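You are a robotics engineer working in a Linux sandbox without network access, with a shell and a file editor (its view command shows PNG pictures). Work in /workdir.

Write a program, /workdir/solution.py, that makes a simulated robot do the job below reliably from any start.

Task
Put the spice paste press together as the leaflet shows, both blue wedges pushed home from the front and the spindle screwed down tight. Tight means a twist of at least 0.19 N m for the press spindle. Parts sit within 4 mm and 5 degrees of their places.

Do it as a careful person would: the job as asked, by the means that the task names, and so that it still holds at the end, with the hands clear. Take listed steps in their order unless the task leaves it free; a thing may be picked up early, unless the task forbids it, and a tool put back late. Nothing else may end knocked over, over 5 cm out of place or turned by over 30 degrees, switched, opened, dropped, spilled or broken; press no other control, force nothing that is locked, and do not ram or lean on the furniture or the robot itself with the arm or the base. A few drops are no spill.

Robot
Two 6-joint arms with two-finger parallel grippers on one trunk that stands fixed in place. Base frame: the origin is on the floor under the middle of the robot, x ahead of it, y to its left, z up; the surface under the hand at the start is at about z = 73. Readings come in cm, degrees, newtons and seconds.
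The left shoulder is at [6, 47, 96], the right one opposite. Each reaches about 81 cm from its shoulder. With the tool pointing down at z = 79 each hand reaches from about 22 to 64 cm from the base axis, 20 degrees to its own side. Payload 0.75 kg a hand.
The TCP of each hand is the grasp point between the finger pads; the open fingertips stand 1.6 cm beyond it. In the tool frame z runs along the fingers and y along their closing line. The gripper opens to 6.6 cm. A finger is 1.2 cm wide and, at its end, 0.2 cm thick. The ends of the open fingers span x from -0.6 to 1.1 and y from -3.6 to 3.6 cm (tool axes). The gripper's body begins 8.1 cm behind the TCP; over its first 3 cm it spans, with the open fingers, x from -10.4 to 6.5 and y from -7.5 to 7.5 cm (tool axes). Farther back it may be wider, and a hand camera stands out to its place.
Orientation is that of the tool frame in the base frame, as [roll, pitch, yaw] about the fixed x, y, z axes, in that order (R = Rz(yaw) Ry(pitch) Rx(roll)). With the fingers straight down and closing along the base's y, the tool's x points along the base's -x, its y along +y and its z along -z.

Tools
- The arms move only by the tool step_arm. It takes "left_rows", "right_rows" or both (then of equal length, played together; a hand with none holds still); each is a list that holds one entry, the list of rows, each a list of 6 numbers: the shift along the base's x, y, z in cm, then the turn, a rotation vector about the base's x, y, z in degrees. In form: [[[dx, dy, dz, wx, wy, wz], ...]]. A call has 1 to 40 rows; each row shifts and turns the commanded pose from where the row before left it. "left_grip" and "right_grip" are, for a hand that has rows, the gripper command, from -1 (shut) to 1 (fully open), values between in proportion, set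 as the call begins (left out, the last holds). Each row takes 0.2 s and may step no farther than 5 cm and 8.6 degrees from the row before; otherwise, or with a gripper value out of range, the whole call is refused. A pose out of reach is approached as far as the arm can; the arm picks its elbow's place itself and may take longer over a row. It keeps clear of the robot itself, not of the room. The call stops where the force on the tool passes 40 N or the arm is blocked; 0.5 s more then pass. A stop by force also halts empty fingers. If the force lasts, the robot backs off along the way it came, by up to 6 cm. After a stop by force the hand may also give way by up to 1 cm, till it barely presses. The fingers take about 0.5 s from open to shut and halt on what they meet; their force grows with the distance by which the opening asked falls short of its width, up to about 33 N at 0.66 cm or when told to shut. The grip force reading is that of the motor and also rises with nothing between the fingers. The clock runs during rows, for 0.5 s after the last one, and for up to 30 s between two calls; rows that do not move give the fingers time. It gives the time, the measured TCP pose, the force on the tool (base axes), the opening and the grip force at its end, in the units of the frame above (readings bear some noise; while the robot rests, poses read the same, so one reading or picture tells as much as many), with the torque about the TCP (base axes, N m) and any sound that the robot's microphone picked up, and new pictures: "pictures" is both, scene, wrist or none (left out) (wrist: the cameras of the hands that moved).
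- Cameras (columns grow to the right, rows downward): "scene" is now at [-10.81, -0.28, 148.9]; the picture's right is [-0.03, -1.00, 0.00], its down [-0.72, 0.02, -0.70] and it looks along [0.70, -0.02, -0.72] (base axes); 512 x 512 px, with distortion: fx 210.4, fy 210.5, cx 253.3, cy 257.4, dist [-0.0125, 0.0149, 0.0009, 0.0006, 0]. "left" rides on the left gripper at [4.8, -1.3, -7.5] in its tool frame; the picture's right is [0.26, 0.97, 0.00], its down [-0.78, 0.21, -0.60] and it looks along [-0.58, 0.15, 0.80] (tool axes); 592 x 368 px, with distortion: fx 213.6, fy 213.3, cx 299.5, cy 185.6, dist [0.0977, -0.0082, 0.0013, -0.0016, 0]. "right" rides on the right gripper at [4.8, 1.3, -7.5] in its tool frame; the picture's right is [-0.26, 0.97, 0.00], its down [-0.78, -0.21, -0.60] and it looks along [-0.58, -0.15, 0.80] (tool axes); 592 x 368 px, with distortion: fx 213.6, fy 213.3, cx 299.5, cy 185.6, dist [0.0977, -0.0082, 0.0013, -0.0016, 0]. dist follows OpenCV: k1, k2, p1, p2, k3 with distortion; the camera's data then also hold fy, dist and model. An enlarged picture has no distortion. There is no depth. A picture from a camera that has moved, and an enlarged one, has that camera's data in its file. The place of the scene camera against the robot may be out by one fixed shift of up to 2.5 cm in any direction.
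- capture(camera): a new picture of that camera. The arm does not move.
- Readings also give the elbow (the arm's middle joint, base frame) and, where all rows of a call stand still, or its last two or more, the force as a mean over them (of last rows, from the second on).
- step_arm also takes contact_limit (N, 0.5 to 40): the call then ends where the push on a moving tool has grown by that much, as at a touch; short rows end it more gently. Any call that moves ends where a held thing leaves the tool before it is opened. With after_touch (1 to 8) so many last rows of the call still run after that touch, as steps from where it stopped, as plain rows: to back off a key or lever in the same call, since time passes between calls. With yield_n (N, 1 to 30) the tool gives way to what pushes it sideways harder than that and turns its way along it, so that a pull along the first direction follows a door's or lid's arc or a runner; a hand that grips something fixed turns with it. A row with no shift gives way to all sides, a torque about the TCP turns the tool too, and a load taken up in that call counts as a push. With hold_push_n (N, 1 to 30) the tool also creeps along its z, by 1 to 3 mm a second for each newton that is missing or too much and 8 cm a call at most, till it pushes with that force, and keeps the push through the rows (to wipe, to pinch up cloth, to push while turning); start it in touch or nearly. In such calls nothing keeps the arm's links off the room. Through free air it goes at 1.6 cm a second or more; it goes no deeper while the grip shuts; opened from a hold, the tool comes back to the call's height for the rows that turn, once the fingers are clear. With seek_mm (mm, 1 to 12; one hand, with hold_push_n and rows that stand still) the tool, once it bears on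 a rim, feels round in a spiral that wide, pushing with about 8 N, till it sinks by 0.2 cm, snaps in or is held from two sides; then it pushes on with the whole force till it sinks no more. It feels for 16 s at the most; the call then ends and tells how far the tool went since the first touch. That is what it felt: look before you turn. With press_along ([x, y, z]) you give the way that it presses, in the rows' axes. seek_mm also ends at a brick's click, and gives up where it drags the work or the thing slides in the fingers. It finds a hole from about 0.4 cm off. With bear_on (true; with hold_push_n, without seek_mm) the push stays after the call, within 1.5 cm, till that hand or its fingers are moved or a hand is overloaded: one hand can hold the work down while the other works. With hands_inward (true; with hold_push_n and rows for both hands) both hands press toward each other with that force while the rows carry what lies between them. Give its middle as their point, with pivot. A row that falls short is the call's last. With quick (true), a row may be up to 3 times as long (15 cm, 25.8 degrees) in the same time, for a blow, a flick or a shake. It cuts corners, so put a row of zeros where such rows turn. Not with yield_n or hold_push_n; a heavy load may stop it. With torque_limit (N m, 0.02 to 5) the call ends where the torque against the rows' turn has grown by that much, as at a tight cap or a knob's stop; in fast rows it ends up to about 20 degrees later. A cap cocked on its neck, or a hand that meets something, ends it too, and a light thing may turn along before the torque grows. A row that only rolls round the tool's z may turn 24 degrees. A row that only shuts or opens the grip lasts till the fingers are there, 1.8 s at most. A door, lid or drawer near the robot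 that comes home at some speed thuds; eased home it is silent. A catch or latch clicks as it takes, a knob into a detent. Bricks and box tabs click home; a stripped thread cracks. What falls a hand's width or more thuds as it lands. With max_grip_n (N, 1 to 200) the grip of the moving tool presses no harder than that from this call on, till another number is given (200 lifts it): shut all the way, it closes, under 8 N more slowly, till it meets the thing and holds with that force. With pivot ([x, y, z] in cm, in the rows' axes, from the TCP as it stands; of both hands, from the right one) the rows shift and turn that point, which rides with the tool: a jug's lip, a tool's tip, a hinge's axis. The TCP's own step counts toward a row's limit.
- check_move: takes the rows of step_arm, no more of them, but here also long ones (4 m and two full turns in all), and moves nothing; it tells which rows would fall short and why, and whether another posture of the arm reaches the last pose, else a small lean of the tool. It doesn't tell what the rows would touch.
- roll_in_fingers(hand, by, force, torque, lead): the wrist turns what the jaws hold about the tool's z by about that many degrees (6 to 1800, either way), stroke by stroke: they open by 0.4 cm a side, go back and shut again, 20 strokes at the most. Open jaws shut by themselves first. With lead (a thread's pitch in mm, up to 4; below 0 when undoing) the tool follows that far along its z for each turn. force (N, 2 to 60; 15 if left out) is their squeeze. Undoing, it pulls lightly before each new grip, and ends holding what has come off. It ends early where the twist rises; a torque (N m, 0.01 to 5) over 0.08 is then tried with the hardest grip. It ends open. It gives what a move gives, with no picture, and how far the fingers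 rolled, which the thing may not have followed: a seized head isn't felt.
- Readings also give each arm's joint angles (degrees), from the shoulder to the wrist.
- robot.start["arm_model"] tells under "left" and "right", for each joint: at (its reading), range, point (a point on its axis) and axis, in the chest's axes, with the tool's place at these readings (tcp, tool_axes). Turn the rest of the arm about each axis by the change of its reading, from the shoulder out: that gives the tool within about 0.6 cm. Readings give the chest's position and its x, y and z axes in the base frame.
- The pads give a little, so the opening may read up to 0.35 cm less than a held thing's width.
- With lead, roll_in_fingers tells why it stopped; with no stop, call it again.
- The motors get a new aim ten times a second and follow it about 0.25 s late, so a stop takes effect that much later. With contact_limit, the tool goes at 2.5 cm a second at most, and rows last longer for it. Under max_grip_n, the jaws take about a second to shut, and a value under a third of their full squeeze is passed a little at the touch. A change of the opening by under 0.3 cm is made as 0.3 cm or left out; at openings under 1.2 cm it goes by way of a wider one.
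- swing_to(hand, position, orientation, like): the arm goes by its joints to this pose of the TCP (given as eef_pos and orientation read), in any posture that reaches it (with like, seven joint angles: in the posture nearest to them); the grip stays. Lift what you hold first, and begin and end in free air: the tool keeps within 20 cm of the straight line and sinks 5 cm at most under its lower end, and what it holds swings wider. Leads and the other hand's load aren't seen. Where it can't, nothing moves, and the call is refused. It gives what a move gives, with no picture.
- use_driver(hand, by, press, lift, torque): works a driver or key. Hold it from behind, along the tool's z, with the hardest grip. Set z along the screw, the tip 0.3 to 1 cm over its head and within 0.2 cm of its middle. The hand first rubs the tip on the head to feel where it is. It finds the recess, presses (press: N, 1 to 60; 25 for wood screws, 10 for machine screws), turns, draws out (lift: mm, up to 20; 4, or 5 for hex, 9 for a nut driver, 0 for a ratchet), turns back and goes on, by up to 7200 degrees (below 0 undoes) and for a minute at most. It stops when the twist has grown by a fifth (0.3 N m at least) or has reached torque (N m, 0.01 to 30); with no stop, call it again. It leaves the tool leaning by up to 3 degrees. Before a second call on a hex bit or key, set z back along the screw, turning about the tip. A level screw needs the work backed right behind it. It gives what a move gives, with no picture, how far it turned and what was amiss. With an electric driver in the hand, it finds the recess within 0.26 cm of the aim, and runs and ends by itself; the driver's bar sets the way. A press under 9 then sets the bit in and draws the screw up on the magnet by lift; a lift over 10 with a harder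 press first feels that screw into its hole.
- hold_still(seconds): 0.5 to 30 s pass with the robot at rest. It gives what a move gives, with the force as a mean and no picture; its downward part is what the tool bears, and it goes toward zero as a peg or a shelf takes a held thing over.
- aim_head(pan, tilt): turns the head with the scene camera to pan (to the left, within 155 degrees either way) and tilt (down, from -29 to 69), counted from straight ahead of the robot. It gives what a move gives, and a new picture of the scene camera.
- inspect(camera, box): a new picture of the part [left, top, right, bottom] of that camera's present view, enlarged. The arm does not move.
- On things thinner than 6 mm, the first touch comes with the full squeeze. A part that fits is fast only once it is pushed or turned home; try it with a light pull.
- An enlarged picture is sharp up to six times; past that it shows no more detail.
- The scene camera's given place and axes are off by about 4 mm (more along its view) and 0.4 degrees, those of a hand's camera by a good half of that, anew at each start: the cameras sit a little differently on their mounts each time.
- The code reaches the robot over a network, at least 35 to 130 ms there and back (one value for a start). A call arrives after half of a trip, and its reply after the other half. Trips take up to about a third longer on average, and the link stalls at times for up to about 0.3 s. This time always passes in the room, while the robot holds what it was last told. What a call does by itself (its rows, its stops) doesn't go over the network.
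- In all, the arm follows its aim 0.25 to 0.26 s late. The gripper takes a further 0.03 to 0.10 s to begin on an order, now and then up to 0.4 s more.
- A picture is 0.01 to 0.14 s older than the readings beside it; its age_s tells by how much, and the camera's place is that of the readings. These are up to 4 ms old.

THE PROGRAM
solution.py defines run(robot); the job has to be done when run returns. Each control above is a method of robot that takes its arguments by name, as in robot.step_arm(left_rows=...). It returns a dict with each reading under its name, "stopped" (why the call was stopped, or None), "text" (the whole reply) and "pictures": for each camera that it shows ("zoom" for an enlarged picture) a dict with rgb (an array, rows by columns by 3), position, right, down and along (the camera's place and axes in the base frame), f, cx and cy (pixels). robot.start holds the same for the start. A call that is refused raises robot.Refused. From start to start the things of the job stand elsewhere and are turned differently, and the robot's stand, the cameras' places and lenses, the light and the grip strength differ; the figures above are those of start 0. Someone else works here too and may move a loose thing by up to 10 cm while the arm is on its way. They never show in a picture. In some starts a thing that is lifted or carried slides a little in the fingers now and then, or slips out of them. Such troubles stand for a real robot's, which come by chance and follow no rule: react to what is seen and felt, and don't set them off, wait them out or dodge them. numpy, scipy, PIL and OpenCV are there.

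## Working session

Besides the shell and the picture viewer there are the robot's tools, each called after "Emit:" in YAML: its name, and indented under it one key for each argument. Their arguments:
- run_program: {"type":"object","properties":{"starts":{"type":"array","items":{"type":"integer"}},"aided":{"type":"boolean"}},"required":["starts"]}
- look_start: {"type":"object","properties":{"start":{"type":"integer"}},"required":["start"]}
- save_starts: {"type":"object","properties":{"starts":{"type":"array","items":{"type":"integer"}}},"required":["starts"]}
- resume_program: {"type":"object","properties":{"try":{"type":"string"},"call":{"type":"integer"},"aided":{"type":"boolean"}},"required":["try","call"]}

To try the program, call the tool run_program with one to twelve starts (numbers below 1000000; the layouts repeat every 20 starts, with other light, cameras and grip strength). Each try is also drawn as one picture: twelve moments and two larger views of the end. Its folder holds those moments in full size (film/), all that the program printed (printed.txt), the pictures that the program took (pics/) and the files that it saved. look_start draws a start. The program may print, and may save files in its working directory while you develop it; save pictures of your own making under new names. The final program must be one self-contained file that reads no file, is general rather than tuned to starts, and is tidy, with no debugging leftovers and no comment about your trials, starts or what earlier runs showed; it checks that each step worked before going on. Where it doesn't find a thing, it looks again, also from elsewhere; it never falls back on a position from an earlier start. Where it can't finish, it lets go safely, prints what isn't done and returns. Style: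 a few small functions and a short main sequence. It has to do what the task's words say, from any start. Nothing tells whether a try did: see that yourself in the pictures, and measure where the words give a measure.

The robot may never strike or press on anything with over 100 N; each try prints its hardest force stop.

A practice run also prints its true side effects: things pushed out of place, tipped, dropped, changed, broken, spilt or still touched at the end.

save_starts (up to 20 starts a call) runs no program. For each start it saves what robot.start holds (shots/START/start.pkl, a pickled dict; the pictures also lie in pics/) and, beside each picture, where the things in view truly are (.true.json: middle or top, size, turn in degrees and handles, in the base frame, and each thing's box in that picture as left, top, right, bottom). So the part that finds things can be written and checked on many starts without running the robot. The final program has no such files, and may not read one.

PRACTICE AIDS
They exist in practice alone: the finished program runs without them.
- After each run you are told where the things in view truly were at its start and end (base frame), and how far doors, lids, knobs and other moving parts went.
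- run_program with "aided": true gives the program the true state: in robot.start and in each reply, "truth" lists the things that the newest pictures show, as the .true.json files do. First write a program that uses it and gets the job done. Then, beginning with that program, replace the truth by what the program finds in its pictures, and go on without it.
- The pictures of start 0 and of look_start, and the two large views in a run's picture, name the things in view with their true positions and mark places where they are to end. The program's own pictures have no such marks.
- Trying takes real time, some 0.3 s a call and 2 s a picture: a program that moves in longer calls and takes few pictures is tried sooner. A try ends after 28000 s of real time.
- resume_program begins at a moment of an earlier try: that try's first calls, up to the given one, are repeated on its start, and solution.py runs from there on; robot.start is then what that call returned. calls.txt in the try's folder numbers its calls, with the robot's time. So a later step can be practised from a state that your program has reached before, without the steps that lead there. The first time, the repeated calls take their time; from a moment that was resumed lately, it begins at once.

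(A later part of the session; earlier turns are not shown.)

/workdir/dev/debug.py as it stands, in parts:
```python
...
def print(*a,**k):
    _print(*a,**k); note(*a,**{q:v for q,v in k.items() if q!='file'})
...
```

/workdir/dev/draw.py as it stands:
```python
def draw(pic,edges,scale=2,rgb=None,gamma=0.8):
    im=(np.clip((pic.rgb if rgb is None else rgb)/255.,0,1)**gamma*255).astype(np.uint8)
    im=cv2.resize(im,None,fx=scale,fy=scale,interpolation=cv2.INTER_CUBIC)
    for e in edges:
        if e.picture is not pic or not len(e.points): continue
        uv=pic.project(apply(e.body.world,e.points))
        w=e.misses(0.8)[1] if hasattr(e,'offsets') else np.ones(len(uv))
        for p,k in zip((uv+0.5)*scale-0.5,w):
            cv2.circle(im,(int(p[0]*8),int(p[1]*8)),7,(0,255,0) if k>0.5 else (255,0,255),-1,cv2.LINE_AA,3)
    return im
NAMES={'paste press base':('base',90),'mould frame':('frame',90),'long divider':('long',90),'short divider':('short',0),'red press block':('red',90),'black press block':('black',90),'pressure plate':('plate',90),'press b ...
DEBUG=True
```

```bash
cd /workdir; cat src/e_cell.py src/f_plan.py
```

```text
# ---------------------------------------------------------------- the robot and what it knows of the table

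TABLE = 73.0
BOARD = 0.8
FIELD = (27, 80), (-52, 52)                             # the part of the table that is searched
AT_REST = spread(0.1, 0.1, 0, 0, 0, 0.6)                # how far things may be off since the last look
NUDGED = spread(0.4, 0.4, 0, 0, 0, 3)
ASKEW = spread(0.25, 0.25, 0.6, 3, 3, 3)
GRIPPED = spread(0.1, 0.05, 0.1, 0.5, 0.8, 0.5)
SLIPPED = spread(0.4, 0.15, 0.4, 1.5, 5, 2)
STILL = [0] * 6
GOOD = 0.47                                             # the agreement of a right fit is above this


class Cell:
    def __init__(self, robot):
        self.robot = robot
        self.arms = [Arm(side, robot.start) for side in ("left", "right")]
        self.base, self.parts = press_parts()
        self.boards = [Thing("board", Shape([box(12.5, 15, (0, BOARD), "oak")])) for _ in range(2)]
        self.stands = stands(self.parts)
        self.things = []                                # those whose places are known
        self.limits = [Body("table", Shape([box(150, 150, (0, TABLE))], pitch=50)),
                       Body("robot", Shape([box((-40, 22), 60, (0, 82))], pitch=50))]
        self.head = self.wide = self.table_colour = None

    def everything(self):
        return [self.base, *self.boards, *self.parts, *self.stands]

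    def riders(self, thing):
        """The thing and all that it carries."""
        return [t for t in self.everything() if t.rides_on(thing)]

    def read(self, reading):
        for arm in self.arms:
            arm.read(reading)
        return reading

    # -------- moving

    def step(self, rows, **options):
        """Plays the arms' rows. Where a call is stopped, the commands fall back to the readings."""
        for first in range(0, max(map(len, rows.values())), 40):
            reading = self.read(self.robot.step_arm(**{arm.side + "_rows": [own[first:first + 40]] for arm, own in rows.items()}, **options))
            short = reading["stopped"] or "out of reach" in reading["text"]
            for arm in rows if short else ():
                arm.forget_command()
            if reading["stopped"]:
                raise Lost(reading["stopped"].split(";")[0])
            if short:
                return False
        return True

    def move(self, goals, straight=True, pace=2.5, touching=False, **options):
        """Moves hands to their goals together, at so many cm a row."""
        longest = max(norm(np.reshape(step_between(A, B), (2, 3))) @ (1, 0.55)
                      for arm, T in goals.items() for A, B in itertools.pairwise(arm.poses_to(T, straight, 10)))
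        paths = {arm: arm.path_to(T, straight, int(10 * longest / pace) + 1) for arm, T in goals.items()}
        rows = {arm: arm.rows(path) for arm, path in paths.items()}
        count = max(map(len, rows.values()))
        if self.step({arm: [STILL] * (count - len(own)) + own + [STILL] for arm, own in rows.items()}, **options) and not touching:
            for arm, path in paths.items():
                arm.learn_trail(path)

    def reach(self, goals, within=0.15, tries=4, **options):
        """Moves hands through free air until the readings put them within so many cm of their goals."""
        for _ in range(tries):
            self.move(goals, **options)
            if all(distance(arm.hand.world, T) < within for arm, T in goals.items()):
                break

    def roll(self, arm, angle, pace, **options):
        """Turns a hand about its own axis, by its last joint alone, at so many degrees a row."""
        count = int(np.ceil(abs(angle) / pace))
        row = [0, 0, 0, *arm.command[:3, 2] * angle / count]
        arm.command = arm.command @ rot(z=angle)
        self.step({arm: [row] * count + [STILL] * 3}, **options)

    def grip(self, widths):
        orders = {arm.side + "_grip": 2 * min(width, OPEN) / OPEN - 1 for arm, width in widths.items()}
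        try:
            self.step({arm: [STILL] for arm in widths}, **orders)
        except Lost:                                    # a stop halts the fingers; the hands have given way by now
            self.step({arm: [STILL] for arm in widths}, **orders)

    def obstacles(self, arm):
        bodies = self.limits + self.things + self.robot_bodies()
        return [body for body in bodies if body is not arm.forearm and not body.rides_on(arm.hand)]

    # -------- looking

    def robot_bodies(self):
        return [body for arm in self.arms for body in (arm.hand, *arm.fingers, arm.forearm)]

    def enlarged(self, points):
        """An enlarged picture from the scene camera that shows all the points."""
        uv = np.clip(self.wide.project(points), 0, self.wide.extent - 1)
        low, size = uv.min(0), np.ptp(uv, axis=0)
        counts = np.ceil(size / (0.46 * self.wide.focus)).astype(int)
        side = max((size / counts).max() + 3, self.wide.extent[0] / 7)
        tiles = []
        for cell in np.ndindex(*counts):
            corner = np.clip(low + (np.add(cell, 0.5)) * size / counts - side / 2, 0, self.wide.extent - side)
            box = np.r_[corner, corner + side].astype(int).tolist()
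            tiles.append(self.robot.inspect(camera="scene", box=box)["pictures"]["zoom"])
        return Picture(stitched(tiles), self.head)

    def close_up(self, point):
        return self.enlarged(point + np.array(corners(8, 14, 6)))

    def overview(self, nearest):
        return self.enlarged([(x, y, z) for x in (nearest, 72) for y in FIELD[1] for z in (TABLE, TABLE + 8)])

    def from_hand(self, arm):
        return Picture(self.robot.capture(camera=arm.side)["pictures"][arm.side], arm.camera)

    def calibrate(self, arm):
        """Finds how the camera sits on the hand by where it shows the open fingers' ends."""
        ends = [Body("end", Shape(finger.shape.solids[:1], 0.15), parent=finger) for finger in arm.fingers]
        found, _ = fit([self.from_hand(arm)], ends, {arm.camera: spread(0.2, 0.2, 0.3, 0.25, 0.25, 0.25)}, blurs=(8, 5, 3, 2, 1.2, 0.8))
        DEBUG and note("camera", arm.side, twist(arm.camera.local)[:3], round(agreement(found), 2))

    def check_load(self, arm, picture):
        """Finds the load anew in the hand's picture if it has slid in the fingers."""
        others, fits = self.robot_bodies() + self.things, []
        for cov, guesses, handicap in ((GRIPPED, 0, 0), (SLIPPED, 3, 0.12)):
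            arm.grasp.local = np.eye(4)
            fits.append((best_fit([picture], [arm.held], others, arm.grasp, cov, guesses) - handicap, arm.grasp.local))
            if fits[0][0] > 0.62:
                break
        quality, arm.grasp.local = max(fits, key=lambda f: f[0])
        if quality > fits[0][0]:
            DEBUG and print("  slipped %.2f %.2f" % (fits[0][0], quality + 0.12), twist(arm.grasp.local))
            arm.held.local, arm.grasp.local = arm.grasp.local @ arm.held.local, np.eye(4)

    def look(self, arm, around=None):
        """Corrects the hand's pose, its load's and those of the things in view by a picture from the hand,
        and one from the scene camera if a point to look around is given. Gives the pictures and the edges."""
        pictures = [self.from_hand(arm)] + ([] if around is None else [self.close_up(around)])
        standing = [t for t in self.things if t is not arm.held]
        mounted = [p for p in self.parts if p.parent is p.host]
        cov = arm.doubt()
        free = {arm.hand: cov} | {t: AT_REST for t in standing if not t.parent} | {p: spread(*p.play) for p in mounted}
        if arm.held:
            free[arm.grasp] = GRIPPED
            self.check_load(arm, pictures[0])
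        before = {frame: frame.local for frame in free}
        expected = before | {arm.grasp: np.eye(4)} | {p: p.seat for p in mounted}
        unsure = norm(np.sqrt(np.diag(cov)) * (1, 1, 0.5, 0.2, 0.2, 0.1)) > 0.25
        for widening in (1, 6) if unsure else (0, 6):
            if widening:
                best_fit(pictures[:1], standing, self.robot_bodies() + self.things, arm.hand, widening * cov)
            found, left = fit(pictures, self.things, free, self.robot_bodies(), (2.0, 1.2, 0.8), expected)
            DEBUG and self.log(arm, pictures, found, before, cov)
            seen = [e for e in found if e.picture is pictures[0] and e.body is not arm.held]
            likely = norm(step_between(before[arm.hand], arm.hand.local)[:3]) < 4.5 * np.sqrt(np.trace(cov[:3, :3]) / 3)
            if likely and (agreement(seen) > GOOD or sum(len(e.points) for e in seen) < 40):
                arm.learn(left[arm.hand])
                return pictures, found
            for frame, local in before.items():
                frame.local = local
        arm.cov = np.diag(ERRORS ** 2) * 0.1 + 0.9 * arm.cov
        raise Lost(f"the {arm.side} camera does not show what it should")

    def locate(self, thing, cov, picture=None):
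        """Corrects a thing's pose within the covariance by the scene camera. Gives the agreement."""
        picture = picture or self.close_up(apply(thing.world, thing.shape.middle))
        return best_fit([picture], self.riders(thing), self.robot_bodies() + self.things, thing, cov)

    def support(self, places):
        """The places, each at the height of the board or table under it."""
        places = np.c_[np.asarray(places)[:, :2], np.full(len(places), TABLE)]
        for board in (b for b in self.boards if b in self.things):
            places[board.shape.contains(apply(inv(board.world), places + (0, 0, BOARD / 2))), 2] += BOARD
        return places

    def find(self, thing, picture, depth=0.03):
        """Searches the picture for a thing, with all that it carries, on the table and on the boards."""
        others = self.things
        shape = Shape([Solid(apply(inv(thing.world) @ t.world, s.corners), s.colour, s.radius)
                       for t in self.riders(thing) for s in t.shape.solids])
        colour = picture.colour_map(shape.solids[0].colour, self.table_colour)
        maps = picture.edge_maps(5, [Edges(picture, t, others, 2) for t in others])
        places = self.support(list(itertools.product(*(np.arange(*side, 0.8) for side in FIELD))))
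        to_colour = cv2.distanceTransform(np.uint8(colour < 0.4), cv2.DIST_L2, 3) * 85 / picture.focus[0]
        places = places[picture.sample(to_colour, picture.project(places)) < 2.5 + shape.size / 2]
        yaws = np.arange(0, 360 / len(thing.turns[:2]), min(15, 70 / shape.size))
        best = 0.0, None
        for T in likely_poses(picture, maps, colour, shape, [rot(z=a) @ rest for rest in thing.rests for a in yaws], places):
            foot = Body("foot", local=at(*T[:3, 3]))
            trial = Body(thing.name, shape, inv(foot.local) @ T, foot)
            found, _ = fit([picture], [trial], {foot: spread(1, 1, depth, 0, 0, 8)}, others + self.robot_bodies(), (6, 3, 1.5, 0.8))
            if agreement(found) > 0.4:
                score = agreement(found) + picture.rate(maps, found[0].uv, found[0].normal, colour, found[0].bounds)
                foot.local[2, 3] = T[2, 3] if thing in self.parts else TABLE
                if score > best[0] and clearance([(shape, trial.world)], others) > -0.35:
                    best = score, trial.world
        DEBUG and note(thing.name[:5], round(best[0], 2), end=" ")
        if best[0] < 0.92:
            raise Lost(f"the {thing.name} was not found")
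        thing.put(min((best[1] @ rot(z=turn) for turn in thing.turns), key=lambda T: distance(T, thing.world)))
        self.things = others + self.riders(thing)

    def survey(self):
        """Finds everything on the table, and with that the scene camera's height and tilt."""
        data = self.read(self.robot.aim_head(pan=0, tilt=50))["pictures"]["scene"]
        self.head = Body("head", local=camera_pose(data))
        self.wide = Picture(data, self.head)
        front = [(x, y, TABLE) for x in range(28, 42, 2) for y in range(-30, 31, 4)]
        self.table_colour = np.median(self.wide.colours(self.wide.project(front)), 0)
        picture, mount = self.overview(40), {self.head: self.head.local}
        for thing in (self.base, *self.boards):
            self.find(thing, picture, depth=1.5)
        free = {self.head: spread(1.5, 1.5, 1.5, 0.4, 0.4, 0.4)} | {t: spread(1, 1, 0, 0, 0, 2) for t in self.things}
        fit([picture], self.things, free, blurs=(12, 8, 4, 2, 1.2, 0.8))
        for part in sorted(self.parts, key=lambda p: (p.shape.solids[0].colour == "steel", -len(p.shape.points))):
            self.find(part, picture)
        for stand in self.stands:
            board = min(self.boards, key=lambda b: norm(b.world[:2, 3] - stand.world[:2, 3]))
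            quarters = round((yaw_of(stand.world) - yaw_of(board.world)) / 90)
            stand.put(at(*stand.world[:3, 3]) @ rot(z=yaw_of(board.world) + 90 * quarters), board)
        back = max(apply(b.world, b.shape.corners)[:, 0].max() for b in self.boards) + 3
        self.limits.append(Body("whatever stands behind the boards", Shape([box((back, 150), 150, (0, 200))], pitch=50)))
        fit([picture], self.things, free | {p: AT_REST for p in self.parts}, blurs=(2, 1.2, 0.8), expected=mount)

    def review(self):
        """Checks all things against a new picture, and searches for those that are not where they were."""
        picture, bodies = self.overview(24), self.robot_bodies()

        def shows(thing):
            edges = Edges(picture, thing, self.things + bodies)
            edges.search(3)
            return len(edges.points) < 40 or agreement([edges]) > GOOD - 0.1

        for thing in self.things:
            if not thing.parent:
                self.locate(thing, NUDGED, picture)
        for thing in (self.base, *self.parts):
            held = any(arm.held is thing for arm in self.arms)
            if thing.parent and not held and not shows(thing):
                self.locate(thing, spread(*thing.play), picture)
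            if not held and not (thing in self.things and shows(thing)):
                DEBUG and print("gone:", thing.name)
                thing.put(thing.world)
                self.things = [t for t in self.things if not t.rides_on(thing)]
                self.find(thing, picture)


# ---------------------------------------------------------------- choosing grips and routes

PAD = 0.35                                              # the pads' middle along the tool's x
FAR, NEAR = 8.0, 3.0                                    # how far from a grip the hand stops to look
LIFT = 4.5


def tool_poses(grips):
    """Every way to take the grips: the tool's pose in the thing's frame, and the width between the pads."""
    for (point, axis, width), sign, lean in itertools.product(grips, (1, -1), np.arange(-180, 180, 7.5)):
        y, z = sign * axis, rot(*axis * lean)[:3, :3] @ -Z
        G = at(*point)
        G[:3, :3] = np.c_[np.cross(y, z), y, z]
        yield G @ at(x=-PAD), width


def grip_cost(cell, arm, thing, G, width, stations, spare, limit):
    """How awkward it is to hold the thing by G at all the stations; infinite where it is beyond the limit."""
    tools = [T @ G for T in stations] + [stations[0] @ G @ at(z=-FAR)]
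    leans = [180 - tilt_of(T) for T in tools]
    cost = 0.02 * np.mean(leans) if max(leans) < 72 else np.inf
    slack = np.inf
    for k, T in enumerate(tools):
        own = arm.slack(T) if cost < limit else -1
        slack = min(slack, own)
        if cost + 0.1 * max(0, 14 - slack) >= limit or own < spare * (2 <= k < len(stations)):
            return np.inf
    cost += 0.1 * max(0, 14 - slack)
    riders = cell.riders(thing)
    if clearance(arm.shapes(thing.world @ G, width + 1.2), riders) < 0.05:
        return np.inf
    others = [body for body in cell.limits + cell.things if body not in riders]
    gap = min(clearance(arm.shapes(T, width + 1.2), others) for T in tools)
    return cost + 2 * max(0, 1.2 - gap) if gap > 0.15 else np.inf


def choose_grip(cell, thing, grips, arms, ways, spare=0):
    """The easiest arm, grip and way, out of ways that each list the poses the thing has to be held in;
    None where there is none. From the third pose on, the joints have so many degrees to spare."""
    best = np.inf, None
    options = sorted(tool_poses(grips), key=lambda g: -tilt_of(thing.world @ g[0]))
    for (G, width), arm, way in itertools.product(options, arms, ways):
        cost = grip_cost(cell, arm, thing, G, width, way, spare, best[0])
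        if cost < best[0]:
            best = cost, (arm, G, width, way)
    DEBUG and best[1] and note("grip", thing.name, arm_text(*best[1]), "cost %.2f" % best[0])
    return best[1]


def grip_from_above(arms, T, yaws, roll=0):
    """The arm that reaches the pose best, and the turn of its hand there, out of the yaws, that is nearest to the roll."""
    options = [(arm, min((rot(z=yaw) @ rot(y=180) for yaw in yaws), key=lambda G: abs(arm.joints_for(T @ G)[5] - roll)))
               for arm in arms]
    return max(options, key=lambda o: min(o[0].slack(T @ o[1] @ at(z=-back)) for back in (0, FAR)))


def free_spots(cell, part):
    """Poses in which the part could stand on the bare table, the nearest first."""
    others = [t for t in cell.things if t is not part]
    spots = [at(x, y, TABLE) @ rot(z=yaw) for x in (34, 40, 48) for y in (-34, -26, -4, 4, 30, 38) for yaw in (0, 90)]
    spots = [T for T in spots if clearance([(part.shape, T)], others) > 2.5]
    return sorted(spots, key=lambda T: norm(T[:2, 3] - part.world[:2, 3]) + 0.1 * abs(yaw_of(T)))


def raised(arm, T, rise):
    """The pose so much higher, partly back along the fingers, and as much nearer to the shoulder as the reach needs."""
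    up, inward = Z - 0.5 * T[:3, 2] * (1, 1, 0), unit((arm.shoulder - T[:3, 3]) * (1, 1, 0))
    poses = [at(*up * rise + inward * pull) @ T for pull in range(0, rise + 1, 2)]
    return next((P for P in poses if arm.slack(P) > 3), poses[-1])


def room(cell, arm, T):
    """The gap between the hand, with its load, and everything else, if the tool were at T."""
    shapes = arm.shapes(T, arm.width)
    if arm.held:
        shapes.append((arm.held.shape, T @ inv(arm.hand.world) @ arm.held.world))
    return clearance(shapes, cell.obstacles(arm))


def route(cell, arm, goal):
    """The lowest way to the goal that keeps clear of everything, as poses to swing through."""
    start = arm.hand.world
    ends = room(cell, arm, start), room(cell, arm, goal)

    def clear(A, B, share):
        path = np.linspace(arm.joints_for(A), arm.joints_for(B), int(distance(A, B) / 2.5) + 2)
        for T in map(arm.pose_at, path[1:]):
            needed = min(2.5, *(min(gap, 1.6) - 0.4 + 0.15 * norm(T[:2, 3] - end[:2, 3]) for gap, end in zip(ends, (start, goal))))
            if room(cell, arm, T) < min(needed, share * needed):
                return False
        return True

    rises = sorted(itertools.product(range(0, 25, 4), repeat=2), key=lambda r: (max(r), sum(r)))
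    for share, (up, down) in itertools.product((1, 0.5), rises):
        poses = [start, raised(arm, start, up), raised(arm, goal, down), goal]
        if min(map(arm.slack, poses[1:3])) > -4 and all(clear(*poses[k:k + 2], share) for k in (1, 0, 2)):
            return poses[1 + (up == 0):4 - (down == 0)]
    raise Failed(f"the {arm.side} hand found no clear way")


def travel(cell, arm, goal):
    for T in route(cell, arm, goal):
        cell.reach({arm: T}, within=1.0, tries=2, straight=False, pace=3.0 if arm.held else 4.5)


def make_room(cell, working=None):
    """Parks the arms, except the working one, beside the table's front corners."""
    for arm in cell.arms:
        goal = at(24, np.sign(arm.shoulder[1]) * 44, 104) @ rot(y=180)
        if arm is not working and distance(arm.hand.world, goal) > 5:
            travel(cell, arm, goal)
```

```bash
cd /workdir; cat src/g_job.py; cat dev/t1.py dev/t2.py dev/debug.py dev/build.py dev/ed.py
```

```text
# ---------------------------------------------------------------- the steps

WORKPLACE = at(34, 2.5, TABLE)                          # where both arms reach the press from above
STEADY = 10                                             # degrees that the joints keep from their limits at a seat
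KNOB = 4.8                                              # the width of the spindle's knob
PITCH = 0.3                                             # of the spindle's thread
STROKE = 240                                            # degrees
WEDGED = 3.55                                           # the fingers' opening around a wedge that is home, and its post
TIGHT = 0.27                                            # N m, with a margin over the twist asked for


def approach(cell, arm, thing, G, width):
    """Brings the open fingers around the thing, looking three times on the way."""
    cell.grip({arm: width + 2.2})
    travel(cell, arm, thing.world @ G @ at(z=-FAR))
    for back in (NEAR, 0, None):
        if agreement(cell.look(arm)[1], cell.riders(thing)) < GOOD - 0.1 * (back is None):
            raise Lost(f"the {thing.name} is not where it was")
        if back is not None:
            cell.reach({arm: thing.world @ G @ at(z=-back)}, within=0.15 + 0.05 * back)


def withdraw(cell, arms):
    """Eases the hands, opens the fingers and draws the hands back along them until they are clear."""
    cell.move({arm: arm.hand.world for arm in arms}, touching=True)
    cell.grip({arm: arm.width + 1.3 for arm in arms})
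    cell.reach({arm: arm.hand.world @ at(z=-1.0) for arm in arms}, within=1, tries=1)
    goals = {}
    for arm in arms:
        poses = [arm.hand.world @ at(z=-back) for back in range(4, 13, 2)]
        goals[arm] = max(poses, key=lambda T: min(room(cell, arm, T), 2) + min(arm.slack(T), 0))
    cell.reach(goals, within=1, tries=2)


def plan_drag(cell, arms, goal):
    """The farthest pose toward the goal that the arms can slide the base to in one grip, and their plans."""
    base = cell.base
    way = step_between(base.world, goal)

    def plan(arm, end):
        """A grip on the post at the arm's side; one that closes along the way is the firmer."""
        grips = [grip for grip in base.grips if grip[0][1] * arm.shoulder[1] > 0]
        firm = [grip for grip in grips if abs(grip[1] @ unit(way[:3])) > 0.7]
        return choose_grip(cell, base, firm, [arm], [[base.world, end]]) or choose_grip(cell, base, grips, [arm], [[base.world, end]])

    for share in (1, 0.8, 0.6, 0.4):
        end = stepped(base.world, share * way)
        plans = [plan(arm, end) for arm in arms]
        if all(plans):
            return end, plans
    raise Failed("no way was found to hold the base")


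def drag(cell, arms, goal):
    """Slides the base toward the goal, each of the arms holding the post on its side."""
    base, holds = cell.base, {}
    goal, plans = plan_drag(cell, arms, goal)
    for arm, G, width, _ in plans:
        approach(cell, arm, base, G, width)
        holds[arm] = G
    cell.grip({arm: 0 for arm in arms})
    try:
        for _ in range(4):
            if any(abs(arm.width + 0.1 - width) > 0.5 for arm, _, width, _ in plans):
                raise Lost("the fingers do not hold the base")
            with suppress(Lost):
                cell.move({arm: goal @ G for arm, G in holds.items()}, pace=1.2, touching=True)
            DEBUG and note("slid", [(step_between(goal @ G, arm.hand.world), arm.width, cell.robot.force(arm)) for arm, G in holds.items()])
            if all(distance(arm.hand.world, goal @ G) < 1.2 for arm, G in holds.items()):
                break
    finally:
        posts = np.array([apply(arm.hand.world @ inv(G), (0, G[1, 3], 0)) for arm, G in holds.items()])
        across = posts[0] - posts[-1] if len(arms) > 1 else base.world[:3, 1]
        turn = rot(z=np.degrees(np.arctan2(-across[0], across[1])))
        base.put(at(*posts.mean(0)[:2], TABLE) @ turn @ at(y=-np.mean([G[1, 3] for G in holds.values()])))
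        withdraw(cell, arms)
    if cell.locate(base, spread(1, 1, 0, 0, 0, 5)) < GOOD:
        raise Lost("the base did not follow the hands")
    DEBUG and note("  base off", step_between(goal, base.world))


def slide_base(cell, goal):
    """Slides the base to the goal: to and fro with both hands, and sideways, clear of the boards, with one."""
    for _ in range(5):
        way = step_between(cell.base.world, goal)
        if abs(way[1]) > 1.8 and cell.base.world[0, 3] < WORKPLACE[0, 3] + 3:
            arm = max(cell.arms, key=lambda arm: arm.shoulder[1] * way[1])
            drag(cell, [arm], at(y=way[1]) @ cell.base.world)
        elif abs(way[0]) > 2 or abs(way[5]) > 8:
            drag(cell, cell.arms, at(y=-way[1] * (abs(way[1]) > 1.8)) @ goal)
        else:
            return
    raise Failed("the base could not be moved")


def in_hand(arm, T):
    """The tool's pose that puts its load at T."""
    return T @ inv(arm.held.world) @ arm.hand.world


def ways(part, start, stations):
    return [[T, at(z=LIFT) @ T, *stations] for T in (start @ rot(z=turn) for turn in part.turns)]


def pick(cell, part, plan):
    """Takes the part up as planned. Gives the arm."""
    arm, G, width, way = plan
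    part.put(way[0])
    make_room(cell, arm)
    approach(cell, arm, part, G, width)
    cell.grip({arm: 0})
    DEBUG and note("closed", arm.width, width)
    if abs(arm.width + 0.1 - width) > 0.4:
        raise Lost(f"the fingers missed the {part.name}")
    arm.held, arm.grasp.local = part, np.eye(4)
    part.put(part.world, arm.grasp)
    cell.reach({arm: at(z=LIFT) @ arm.hand.world}, within=1, tries=2, pace=1.5)
    cell.look(arm)
    return arm


def release(cell, arm, T, host=None):
    arm.held.put(T, host)
    arm.held = None
    withdraw(cell, [arm])


def set_down(cell, arm, spot):
    part = arm.held
    travel(cell, arm, in_hand(arm, at(z=3) @ spot))
    cell.look(arm)
    cell.reach({arm: in_hand(arm, at(z=0.7) @ spot)}, pace=1.5)
    cell.move({arm: in_hand(arm, at(z=-0.5) @ spot)}, pace=0.5, touching=True)
    cell.look(arm)
    release(cell, arm, at(*part.world[:2, 3], TABLE) @ rot(z=yaw_of(part.world)))


def fetch(cell, part):
    """Picks the part up in a grip that suits its seat, if need be after moving it to a better place."""
    seats = [part.goal(gap) for gap in (0, part.entry, part.entry + 3)]
    plan = choose_grip(cell, part, part.grips, cell.arms, ways(part, part.world, seats), STEADY)
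    if plan:
        return pick(cell, part, plan)
    for spot in free_spots(cell, part):
        plan = choose_grip(cell, part, part.rough_grips, cell.arms, ways(part, part.world, [spot]))
        if plan and choose_grip(cell, part, part.grips, cell.arms, ways(part, spot, seats), STEADY):
            set_down(cell, pick(cell, part, plan), spot)
            return fetch(cell, part)
    raise Failed(f"no way was found to hold the {part.name}")


def offset(part, target):
    """How far the part's front is from the target pose: along the way that it comes from, and across."""
    corners = part.shape.corners
    moved = apply(inv(target) @ part.world, corners) - corners
    front = moved[corners @ part.way_out < (corners @ part.way_out).min() + 0.5]
    out = front @ part.way_out
    return out.max(), norm(front - out[:, None] * part.way_out).max()


def align(cell, arm, local, within, tries):
    """Holds the load at a pose that is given from its seat, looking and correcting until it is there."""
    part = arm.held
    for _ in range(tries):
        cell.reach({arm: in_hand(arm, part.goal() @ local)}, within=0.1 + 0.5 * within, tries=3, pace=1.5)
        cell.look(arm, (part.goal() @ local)[:3, 3])
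        out, off = offset(part, part.goal() @ local)
        DEBUG and note("  align %s: out %.2f off %.2f" % (local[:3, 3], out, off), twist(inv(part.goal() @ local) @ part.world))
        if off < within and abs(out) < within + 0.15:
            break
    if max(off, abs(out)) > 1.5:
        raise Lost(f"the {part.name} cannot be brought to its place")


def push(cell, arm, G, poses):
    """Leads the load, held by G, toward poses that are given from its seat, one after the other.
    Gives how far out it is seen to be then."""
    part = arm.held
    for local in poses:
        cell.move({arm: part.goal() @ local @ G}, pace=0.4, touching=True)
    cell.look(arm, part.goal()[:3, 3])
    DEBUG and note("  push %s: out %.2f off %.2f" % (local[:3, 3], *offset(part, part.goal())), twist(inv(part.goal()) @ part.world), cell.robot.force(arm))
    return offset(part, part.goal())[0]


def push_home(cell, arm, out):
    """Pushes the load along its guides in short steps; where it sticks, eases off and leans it another way."""
    part = arm.held
    G = inv(part.world) @ arm.hand.world
    for lean in (0, 0), (0.3, 0.3), (-0.3, -0.3), (0.3, -0.3), (-0.3, 0.3):
        aside = at(*np.insert(lean, abs(part.way_out).argmax(), 0))
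        back, before = [out + 0.5] if any(lean) else [], np.inf
        while out < before - 0.35:
            before, out = out, push(cell, arm, G, [aside @ at(*gap * part.way_out) for gap in (*back, out - 1.0)])
            back = []
            if out < part.leeway:
                return True
    return False


def present(cell, arm, hover):
    """Carries the load to a little above the pose, given from its seat, in which it meets its guides."""
    part = arm.held
    rises = np.arange(2.0, 13)
    tight = [rise for rise in rises if room(cell, arm, in_hand(arm, part.goal() @ at(z=rise) @ hover)) < 1.6]
    top = max(tight, default=rises[0] - 1) + 1
    travel(cell, arm, in_hand(arm, part.goal() @ at(z=top) @ hover))
    cell.look(arm, (part.goal() @ at(z=top) @ hover)[:3, 3])
    for rise in np.linspace(top, 1.2, int(top / 5) + 2)[:-1]:
        align(cell, arm, at(z=rise) @ hover, 0.35, 3)
    align(cell, arm, at(z=0.9) @ hover, 0.25, 2)


def insert(cell, arm):
    """Sets the load into its guides, trying again where it meets their rim, and pushes it home."""
    part = arm.held
    hover, *steps = part.lead_in((inv(part.world) @ arm.hand.world)[:3, 3])
    present(cell, arm, hover)
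    try:
        for attempt in range(10):
            aside = at(*0.02 * attempt * apply(rot(z=140 * attempt), Y))
            align(cell, arm, aside @ hover, 0.12, 3)
            out = push(cell, arm, inv(part.world) @ arm.hand.world, [aside @ step for step in steps])
            if out < part.entry - 0.25 and push_home(cell, arm, out):
                DEBUG and print(f"{part.name[:5]}:{attempt + 1}", end=" ")
                return
            back_out(cell, arm)
        raise Lost(f"the {part.name} did not go in")
    except Lost:
        back_out(cell, arm)
        raise


def back_out(cell, arm):
    part = arm.held
    way = part.goal(part.entry + 0.5 + part.leeway)[:3, 3] - part.goal(offset(part, part.goal())[0])[:3, 3]
    cell.move({arm: at(*way) @ arm.hand.world}, pace=1.0, touching=True)


def pinch_home(cell, wedge):
    """Closes the fingers on the wedge's head and the back of its post, which drives it home. Gives the arm."""
    between = at(-1.1, 0, 2.9)
    arm, G = grip_from_above(cell.arms, wedge.goal() @ between, (90, -90))
    make_room(cell, arm)
    approach(cell, arm, cell.base, wedge.seat @ between @ G @ at(x=-PAD), OPEN)
    cell.grip({arm: 0})
    width = arm.width
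    DEBUG and print("pinch", width, end=" ")
    withdraw(cell, [arm])
    if abs(width - WEDGED) > 0.2:
        raise Lost("the wedge is not home")
    return arm


def check_seat(cell, arm, part):
    """Makes sure that the part, now let go, is seen on its seat."""
    pictures, found = cell.look(arm, part.goal()[:3, 3])
    seated, local = agreement(found, [part]), part.local
    DEBUG and note("  seat %.2f" % seated, twist(inv(part.goal()) @ part.world))
    if seated < GOOD:
        free = best_fit(pictures, [part], cell.things + cell.robot_bodies(), part, ASKEW)
        DEBUG and print("  seat %.2f free %.2f" % (seated, free), twist(inv(part.goal()) @ part.world))
        if free < GOOD or distance(part.world, part.goal()) > 0.35:
            part.put(part.world)
            raise Lost(f"the {part.name} is not on its seat")
        part.local = local


def mount(cell, part):
    """Brings the part to its seat, going on from wherever an earlier attempt has left it."""
    arm = next((arm for arm in cell.arms if arm.held is part), None)
    if not arm and distance(cell.base.world, WORKPLACE) > 4:
        slide_base(cell, WORKPLACE)
    if part.parent is not part.host:
        arm = arm or fetch(cell, part)
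        DEBUG and checkpoint(cell, "picked " + part.name)
        insert(cell, arm)
        release(cell, arm, part.goal(), part.host)
    if isinstance(part, Wedge):
        arm = pinch_home(cell, part)
    if arm:
        check_seat(cell, arm, part)


def tighten(cell, spindle):
    """Screws the spindle down, stroke by stroke, until it resists with more than the twist asked for."""
    def hold(arms):
        arm, G = grip_from_above(arms, spindle.goal() @ at(z=5.3), np.add(spindle.turns, 90), -STROKE / 2)
        return arm, at(z=5.3) @ G

    def probe():
        for k in range(30):
            cell.roll(arm, 1.5, 1.5)
            note("   probe %.1f %.2f %.2f" % (arm.joints[5] - start[5], arm.torque, arm.width), cell.robot.force(arm), arm.hand.world[:3, 3])
            if k >= 4 and arm.torque < 0.15 and arm.width < width + 0.1:
                return False
            if arm.torque > 0.6 or abs(arm.width - width) > 0.3:
                break
        return True

    arm, G = hold(cell.arms)
    make_room(cell, arm)
    approach(cell, arm, spindle, G, KNOB)
    tight = False
    for stroke in range(12):
        cell.grip({arm: 0})
        start, width = arm.joints, arm.width
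        while arm.joints[5] - start[5] < STROKE - 20 and not tight:
            try:
                cell.roll(arm, min(60, STROKE - arm.joints[5] + start[5]), 5, torque_limit=0.2)
                note("  turned %.1f %.2f %.2f" % (arm.joints[5] - start[5], arm.torque, arm.width), cell.robot.force(arm), arm.hand.world[:3, 3])
            except Lost as stop:
                note("  stop %.1f %.2f %.2f" % (arm.joints[5] - start[5], arm.torque, arm.width), stop)
                tight = probe()
                print("stop", stroke, round(arm.joints[5] - start[5]), tight, end=" ")
        turned = arm.joints[5] - start[5]
        spindle.seat = spindle.local = spindle.local @ pose(-Z * PITCH * turned / 360, -Z * turned)
        cell.grip({arm: OPEN})
        cell.look(arm, spindle.world[:3, 3])
        DEBUG and note("stroke", stroke, width, round(turned), twist(spindle.seat), twist(spindle.local))
        if tight:
            break
        cell.roll(arm, -turned, 8)
        cell.look(arm)
        cell.reach({arm: spindle.world @ hold([arm])[1]}, within=0.15)
    withdraw(cell, [arm])


def recover(cell):
    """Takes the hands out of the way, with what they still hold, and looks where everything is."""
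    for arm in cell.arms:
        if arm.held and arm.width < 0.1:
            arm.held.put(arm.held.world)
            cell.things.remove(arm.held)
            arm.held = None
        if not arm.held and room(cell, arm, arm.hand.world) < 2:
            withdraw(cell, [arm])
    make_room(cell)
    cell.review()


def persist(cell, step, *arguments):
    """Does a step; where it goes wrong, looks again and starts it anew."""
    for attempt in range(6):
        try:
            if attempt:
                recover(cell)
            return step(cell, *arguments)
        except Lost as trouble:
            print("Looking again:", trouble)
            DEBUG and checkpoint(cell, "lost", False)
    raise Failed("it went wrong again and again")
@guarded
def run(robot,spy):
    cell=spy[0]=Cell(Spy(robot))
    make_room(cell)
    for arm in cell.arms: cell.calibrate(arm)
    cell.survey(); note()
    cell.home=cell.base.world
    checkpoint(cell,'surveyed')
    for part in cell.parts:
        persist(cell,mount,part); checkpoint(cell,'mounted '+part.name)
    persist(cell,tighten,cell.parts[-1]); checkpoint(cell,'tight')
    persist(cell,slide_base,cell.home); checkpoint(cell,'back')
    make_room(cell)
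@guarded
def run(robot,spy):
    cell=spy[0]=Cell(Spy(robot))
    make_room(cell)
    for arm in cell.arms: cell.calibrate(arm)
    cell.survey(); note()
    cell.home=cell.base.world
    checkpoint(cell,'surveyed')
    for part in cell.parts[-4:]:
        persist(cell,mount,part); checkpoint(cell,'mounted '+part.name)
    persist(cell,tighten,cell.parts[-1]); checkpoint(cell,'tight')
    persist(cell,slide_base,cell.home); checkpoint(cell,'back')
    make_room(cell)


# ================= DEV ONLY
import pickle, time, traceback, os, sys
np.set_printoptions(precision=2,suppress=True,linewidth=200)
_print=print
def note(*a,**k):
    with open('log.txt','a') as f: _print(*a,**k,file=f)
def print(*a,**k):
    _print(*a,**k); note(*a,**{q:v for q,v in k.items() if q!='file'})
SPENT={}
class Spy:
    def __init__(s,robot,n=0): s.r=robot; s.start=robot.start; s.n=n; s.Refused=robot.Refused; s.truth=None; s.calls=[]; s.last=robot.start
    def force(s,arm): return next(np.array(r[arm.side+'_force']) for _,_,_,r in s.calls[::-1] if arm.side+'_force' in r)
    def __getattr__(s,name):
        f=getattr(s.r,name)
        def g(**k):
            t=time.time(); r=f(**k); s.n+=1; SPENT[name]=SPENT.get(name,0)+time.time()-t
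            if r.get('truth'): s.truth=r['truth']
            s.calls.append((s.n,name,k,{a:b for a,b in r.items() if a!='pictures'}))
            if r['stopped'] or 'out of reach' in r['text'] or 'sound' in r['text'] or 'heard' in r['text']: note(f'   !! call {s.n} {name}',[l for l in r['text'].split('\n') if not l.startswith(('left_','right_','chest','head','time','left joints','right joints'))])
            s.last=r
            return r
        return g
def arm_text(arm,G,width,way): return f'{arm.side} at {G[:3,3]} x {G[:3,0]} z {G[:3,2]} q {arm.joints_for(way[0]@G).round()} {arm.joints_for(way[min(2,len(way)-1)]@G).round()}'
LOOKS=[0]
def _log(self,arm,pictures,found,before,cov):
    LOOKS[0]+=1
    st=[t for t in self.things if t is not arm.held]
    txt=f'    look@{self.robot.n} {arm.side[0]} '
    for p in pictures:
        f=[e for e in found if e.picture is p]
        txt+=f'[{agreement(f,st):.2f}/{sum(len(e.points) for e in f if e.body is not arm.held)}'+(f' held {agreement(f,[arm.held]):.2f}/{sum(len(e.points) for e in f if e.body is arm.held)}' if arm.held else '')+'] '
    txt+=f'd{twist(inv(before[arm.hand])@arm.hand.local)} s{np.sqrt(np.diag(cov))[[0,3]]}'
    if arm.held: txt+=f' grasp{twist(arm.grasp.local)}'
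    note(txt)
    ims=[draw(p,found,1.5 if k==0 else 552/p.extent[1]) for k,p in enumerate(pictures)]
    h=min(i.shape[0] for i in ims)
    cv2.imwrite(f'look{self.robot.n:04d}.jpg',np.hstack([i[:h] for i in ims])[:,:,::-1])
    CAL.append((arm.side,arm.joints,arm.reported,arm.hand.local,agreement(found)))
CAL=[]
Cell.log=_log
def _plain(cell):
    bodies=[cell.base,*cell.parts,*cell.boards,*cell.stands,*[b for a in cell.arms for b in (a.grasp,a.hand,a.camera)]]
    ix=lambda b: None if b is None else bodies.index(b)
    return dict(n=cell.robot.n,poses=[(b.local,ix(b.parent)) for b in bodies],
      known=[ix(t) for t in cell.things],arms=[(a.errors,a.cov,a.command,(a.trail,a.trail_cov),a.learnt_at,ix(a.held)) for a in cell.arms],
      head=cell.head.local,wide=dict(rgb=cell.wide.rgb.astype(np.uint8),f=cell.wide.focus[0],fy=cell.wide.focus[1],cx=cell.wide.centre[0],cy=cell.wide.centre[1],dist=cell.wide.dist),tc=cell.table_colour,
      back=cell.limits[-1].shape.corners[:,0].min(),home=getattr(cell,'home',None),start={'arm_model':cell.robot.start['arm_model'],'pictures':{k:{a:b for a,b in v.items() if a!='rgb'} for k,v in cell.robot.start['pictures'].items()}})
def checkpoint(cell,name,quiet=True):
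    (note if quiet else print)(f'== {name}: call {cell.robot.n} t={time.time()-T0:.0f}s')
    pickle.dump(_plain(cell),open(f'cp{cell.robot.n:04d}.pkl','wb'))
def restore(robot,path):
    d=pickle.load(open(path,'rb')); spy=Spy(robot,d['n'])
    spy.start={**robot.start,**d['start']}
    if 'left_eef_pos' not in spy.start:
        spy.start={**spy.step_arm(left_rows=[[[0]*6]]),**d['start']}
    cell=Cell(spy)
    bodies=[cell.base,*cell.parts,*cell.boards,*cell.stands,*[b for a in cell.arms for b in (a.grasp,a.hand,a.camera)]]
    for b,(T,p) in zip(bodies,d['poses']): b.local,b.parent=T,None if p is None else bodies[p]
    cell.things=[bodies[i] for i in d['known']]
    for a,v in zip(cell.arms,d['arms']):
        a.errors,a.cov,a.command,tr,a.learnt_at=v[:5]; a.trail,a.trail_cov=tr if len(tr)==2 else (a.trail,a.trail_cov); a.held=None if v[5] is None else bodies[v[5]]; a.read(spy.start)
    cell.head=Body('head',local=d['head']); cell.wide=Picture(d['wide'],cell.head); cell.table_colour=d['tc']; cell.home=d['home']
    cell.limits.append(Body('back',Shape([box((d['back'],150),150,(0,200))],pitch=50)))
    return cell
T0=time.time()
def guarded(main):
    def run(robot):
        spy=[None]
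        try: main(robot,spy)
        except Exception as e: note(traceback.format_exc()); print('EXC',repr(e))
        if spy[0] is not None: pickle.dump((spy[0].robot.calls,CAL),open('calls.pkl','wb'))
        note('real time',round(time.time()-T0),{k:round(v) for k,v in SPENT.items()})
    return run
import glob,sys,re
src=''.join(open(f).read() for f in sorted(glob.glob('/workdir/src/*.py')))
if len(sys.argv)>1:
    src+='\n\n'+open('/workdir/dev/draw.py').read()+open('/workdir/dev/debug.py').read()+open(sys.argv[1]).read()
else:
    src=re.sub(r'^ *DEBUG and .*\n','',src,flags=re.M)
open('/workdir/solution.py','w').write(src); compile(src,'s','exec'); print(len(src.split('\n')),'lines')
def sub(f,a,b):
    f='/workdir/'+f; s=open(f).read(); assert s.count(a)==1,(f,a,s.count(a)); open(f,'w').write(s.replace(a,b))
def between(f,a,b,new):
    """replace from a up to (not including) b; b None = end of file"""
    f='/workdir/'+f; s=open(f).read(); assert s.count(a)==1,(f,a,s.count(a)); i=s.index(a); j=len(s) if b is None else s.index(b,i+1); open(f,'w').write(s[:i]+new+s[j:])
A,B,C,D,E,F,G=('src/'+n+'.py' for n in 'a_geom b_models c_see d_arm e_cell f_plan g_job'.split())
```

```bash
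cd /workdir; ls runs | tail -30; ls runs/034_start12 | grep -v look | head -40; cat start0/pics/000_scene.true.json 2>/dev/null | head -c 1500; ls start0 start0/pics shots | head -50; du -sh runs
```

```text
028_start6
028_start7
029_start0
030_start0
030_start6
031_start0
032_start10
032_start11
032_start12
032_start13
032_start14
032_start15
032_start16
032_start17
032_start18
032_start19
032_start8
032_start9
033_start10
033_start11
033_start12
033_start13
033_start8
033_start9
034_start12
034_start13
034_start14
034_start15
034_start16
034_start9
calls.pkl
calls.txt
cp0009.pkl
cp0051.pkl
cp0066.pkl
cp0076.pkl
cp0093.pkl
cp0103.pkl
cp0138.pkl
cp0156.pkl
cp0207.pkl
cp0222.pkl
cp0284.pkl
cp0295.pkl
cp0326.pkl
cp0429.pkl
cp0455.pkl
film
film.png
log.txt
pics
printed.txt
solution.py
shots:
0
1
10
11
12
13
14
15
16
17
18
19
2
3
4
5
6
7
8
9

start0:
pics

start0/pics:
000_left.json
000_left.png
000_right.json
000_right.png
000_scene.json
000_scene.png
3.0G	runs
```

```bash
cd /workdir; df -h . | tail -1; for s in 9 12 13 14 15 16; do echo == $s; cat runs/034_start$s/printed.txt | tail -22 | cut -c1-260; done 2>/dev/null | head -120
```

```text
/dev/vda        252G  4.5G   77G   6% /
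== 9
beam:1 wedge:1 pinch 3.54 wedge:1 pinch 3.54 spind:1 Looking again: stopped in row 24 (left hand): the arm was blocked (hand on something outside)
== lost: call 353 t=862s
gone: base
Looking again: stopped in row 23 (left hand): the arm was blocked (hand on something outside)
== lost: call 384 t=968s
gone: base
stop 0 14 True Looking again: the fingers do not hold the base
== lost: call 488 t=1234s
== 12
Looking again: the right camera does not show what it should
== lost: call 66 t=237s
Looking again: the right camera does not show what it should
== lost: call 93 t=329s
beam:1   slipped 0.57 0.75 [ 0.18 -0.05 -0.15  0.11 -5.63 -0.45]
wedge:1 pinch 3.51 wedge:1 pinch 3.53 spind:1 stop 6 16 True 
== 13
beam:1 wedge:1 pinch 3.54 wedge:1 pinch 3.54 spind:1 Looking again: stopped in row 24 (left hand): the arm was blocked
== lost: call 369 t=861s
Looking again: the left camera does not show what it should
== lost: call 412 t=999s
gone: base
stop 0 13 True EXC Failed('no way was found to hold the base')
== 14
beam:1 wedge:1 pinch 3.54 wedge:1 pinch 3.54 spind:1 Looking again: the left camera does not show what it should
== lost: call 325 t=838s
gone: base
stop 0 14 True EXC Failed('no way was found to hold the base')
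== 15
Looking again: the right camera does not show what it should
== lost: call 68 t=243s
beam:1 wedge:1 pinch 3.52 wedge:1 pinch 3.52 spind:2 stop 5 255 True 
== 16
beam:1 wedge:1 pinch 3.54 wedge:1 pinch 3.54 spind:1 stop 6 20 True 
```

View /workdir/start0/pics/000_scene.png

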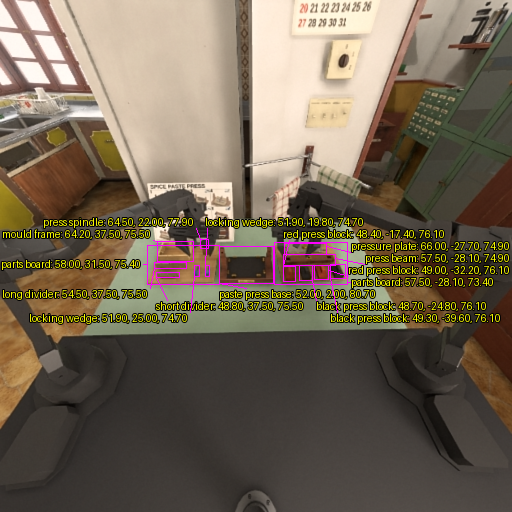

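```bash
cd /workdir; cat dev/calls.py dev/offline.py dev/m.py dev/lib.py; python3 - <<'E'
import pickle,numpy as np
for s in (12,15,16):
    calls,cal=pickle.load(open(f'runs/034_start{s}/calls.pkl','rb'))
    tr=[(n,r['truth']) for n,_,_,r in calls if r.get('truth')]
    print(s,len(calls),len(tr))
    if tr: print(tr[-1][1][:3] if isinstance(tr[-1][1],list) else tr[-1][1]); break
E
grep -n "probe\|stop\|turned" runs/034_start16/log.txt | tail -24 | cut -c1-150
```

```text
import pickle,sys,numpy as np
np.set_printoptions(precision=2,suppress=True,linewidth=200)
d=pickle.load(open(f'/workdir/runs/{sys.argv[1]}/calls.pkl','rb'))[0]
a,b=int(sys.argv[2]),int(sys.argv[3]); 
for n,name,k,r in d:
    if a<=n<=b:
        if name in('capture','inspect'): continue
        for s in ('left','right'):
            if s+'_rows' in k or k.get('hand')==s:
                rows=np.array(k[s+'_rows'][0]) if s+'_rows' in k else np.zeros((1,6))
                print(n,name[:5],s[0],len(rows),rows.sum(0),{a:(round(b,2) if isinstance(b,float) else b) for a,b in k.items() if 'rows' not in a},'->',np.array(r[s+'_eef_pos']),np.array(r[s+'_orientation']),'F',np.array(r[s+'_force']),'w',r[s+'_width'],r['stopped'] or '')
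exec(open('/workdir/dev/lib.py').read())
exec(open("/workdir/dev/debug.py").read().replace("open(\x27log.txt\x27,\x27a\x27)","open(\x27/dev/null\x27,\x27a\x27)")); note=print=_print
def loadpic(path):
    d=json.load(open(path[:-4]+'.json')); d['rgb']=cv2.imread(path)[:,:,::-1]; return d
class Fake:
    Refused=Exception
    def __init__(s,start): s.start=start
def reading(run,n):
    for k,name,a,r in pickle.load(open(f'/workdir/runs/{run}/calls.pkl','rb'))[0][::-1]:
        if k<=n and 'left_eef_pos' in r: return r
def cell_at(cp,run,n): return restore(Fake(reading(run,n)),cp)
def pic_of(run,n,kind):
    """the picture that call n took"""
    calls=[l.split() for l in open(f'/workdir/runs/{run}/calls.txt')]
    names={'left':'capture','right':'capture','zoom':'inspect'}
    later=sum(1 for c in calls if c[3]==names[kind] and int(c[0])>n)
    fs=sorted([f for f in glob.glob(f'/workdir/runs/{run}/pics/*.png') if (('zoom' in f)==(kind=='zoom')) and 'scene' not in f],key=lambda f:int(os.path.basename(f).split('_')[0]))
    return loadpic(fs[-1-later])
def overview_at(cell,run,n):
    """the stitched picture of the inspect calls that end at or before call n"""
    calls=[l.split() for l in open(f'/workdir/runs/{run}/calls.txt')]
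    ks=[int(c[0]) for c in calls if c[3]=='inspect' and int(c[0])<=n]; last=[ks[-1]]
    while last[0]-1 in ks: last.insert(0,last[0]-1)
    return Picture(stitched([pic_of(run,k,'zoom') for k in last]),cell.head)
def show(pic,found,scale=1,name='/tmp/a.jpg',crop=None):
    im=draw(pic,found,scale)[:,:,::-1]
    cv2.imwrite(name,im if crop is None else im[crop[1]:crop[3],crop[0]:crop[2]])
import cv2,sys,numpy as np
ims=[cv2.imread(f'/workdir/runs/{a.split(":")[0] if ":" in a else sys.argv[1]}/look{int(a.split(":")[-1]):04d}.jpg') for a in sys.argv[2:]]
w=max(i.shape[1] for i in ims)
cv2.imwrite('/tmp/a.jpg',np.vstack([np.pad(i,((0,0),(0,w-i.shape[1]),(0,0))) for i in ims]))
import sys,pickle,json,time,glob,os
sys.path.insert(0,'/workdir/dev')
for f in sorted(glob.glob('/workdir/src/*.py')): exec(compile(open(f).read(),f,'exec'))
from mont import mont
np.set_printoptions(precision=2,suppress=True,linewidth=170)
exec(open('/workdir/dev/draw.py').read())
12 458 0
15 450 0
16 411 0
154:  turned 120.9 0.09 4.19 [-8.7 11.2 -9.7] [33.12  2.93 89.57]
155:  turned 180.5 0.12 4.19 [-9.2 10.9 -9.8] [33.2   2.98 89.51]
156:  turned 239.8 0.13 4.19 [-1.9  0.6 -4.7] [33.27  2.95 89.45]
160:  turned 60.1 0.05 4.11 [ 2.7 -4.9  0.2] [32.92  2.93 89.06]
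161:  turned 120.8 0.07 4.11 [-6.6  6.1 -4. ] [32.92  3.06 89.11]
162:  turned 180.9 0.09 4.11 [-8.1  8.2 -3.2] [32.94  3.08 89.05]
163:  turned 239.3 0.13 4.11 [-8.   7.7 -3.2] [33.04  3.08 88.94]
167:  turned 60.4 0.12 4.15 [  7.2 -10.8   4.2] [32.79  2.89 88.82]
168:  turned 121.1 0.07 4.14 [-3.4  5.5 -2.2] [32.82  3.1  88.86]
169:  turned 181.4 0.05 4.12 [-2.1  4.  -0.7] [32.9   3.11 88.88]
170:  turned 238.2 0.23 4.12 [ 2.  -1.   0.3] [32.93  3.03 88.78]
174:   !! call 365 step_arm ['stopped in row 3 (left hand): the torque grew by the amount asked; the commanded pose is now the measured one']
175:  stop 9.7 -0.30 4.12 stopped in row 3 (left hand): the torque grew by the amount asked
176:   probe 9.8 -0.04 4.12 [-0.4 -0.5  0.5] [32.86  2.93 88.66]
177:   probe 10.0 0.35 4.12 [ 2.1 -5.6  2.5] [32.87  2.93 88.66]
178:   probe 11.1 0.35 4.12 [ 4.8 -8.2  4.6] [32.87  2.93 88.66]
179:   probe 12.7 0.34 4.12 [ 3.8 -7.4  3.9] [32.87  2.93 88.66]
180:   probe 14.6 0.32 4.12 [-1.   0.2 -1.8] [32.88  2.95 88.66]
181:   probe 15.9 0.45 4.12 [-1.6  2.  -3.7] [32.88  2.95 88.66]
182:   probe 17.2 0.38 4.12 [-4.7  6.3 -5.2] [32.89  2.95 88.67]
183:   probe 18.7 0.36 4.12 [ 1.5 -3.5  2.2] [32.92  2.94 88.66]
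184:   probe 19.5 0.58 4.12 [-0.7  1.3 -1.5] [32.92  2.95 88.67]
185:   probe 19.7 0.97 4.12 [ 3.6 -5.5  3.9] [32.93  2.93 88.64]
186:stop 6 20 True     look@378 l [0.74/959] [0.76/1333] d[-0.02  0.03 -0.02 -0.04  0.12 -0.  ] s[0.19 0.44]
```

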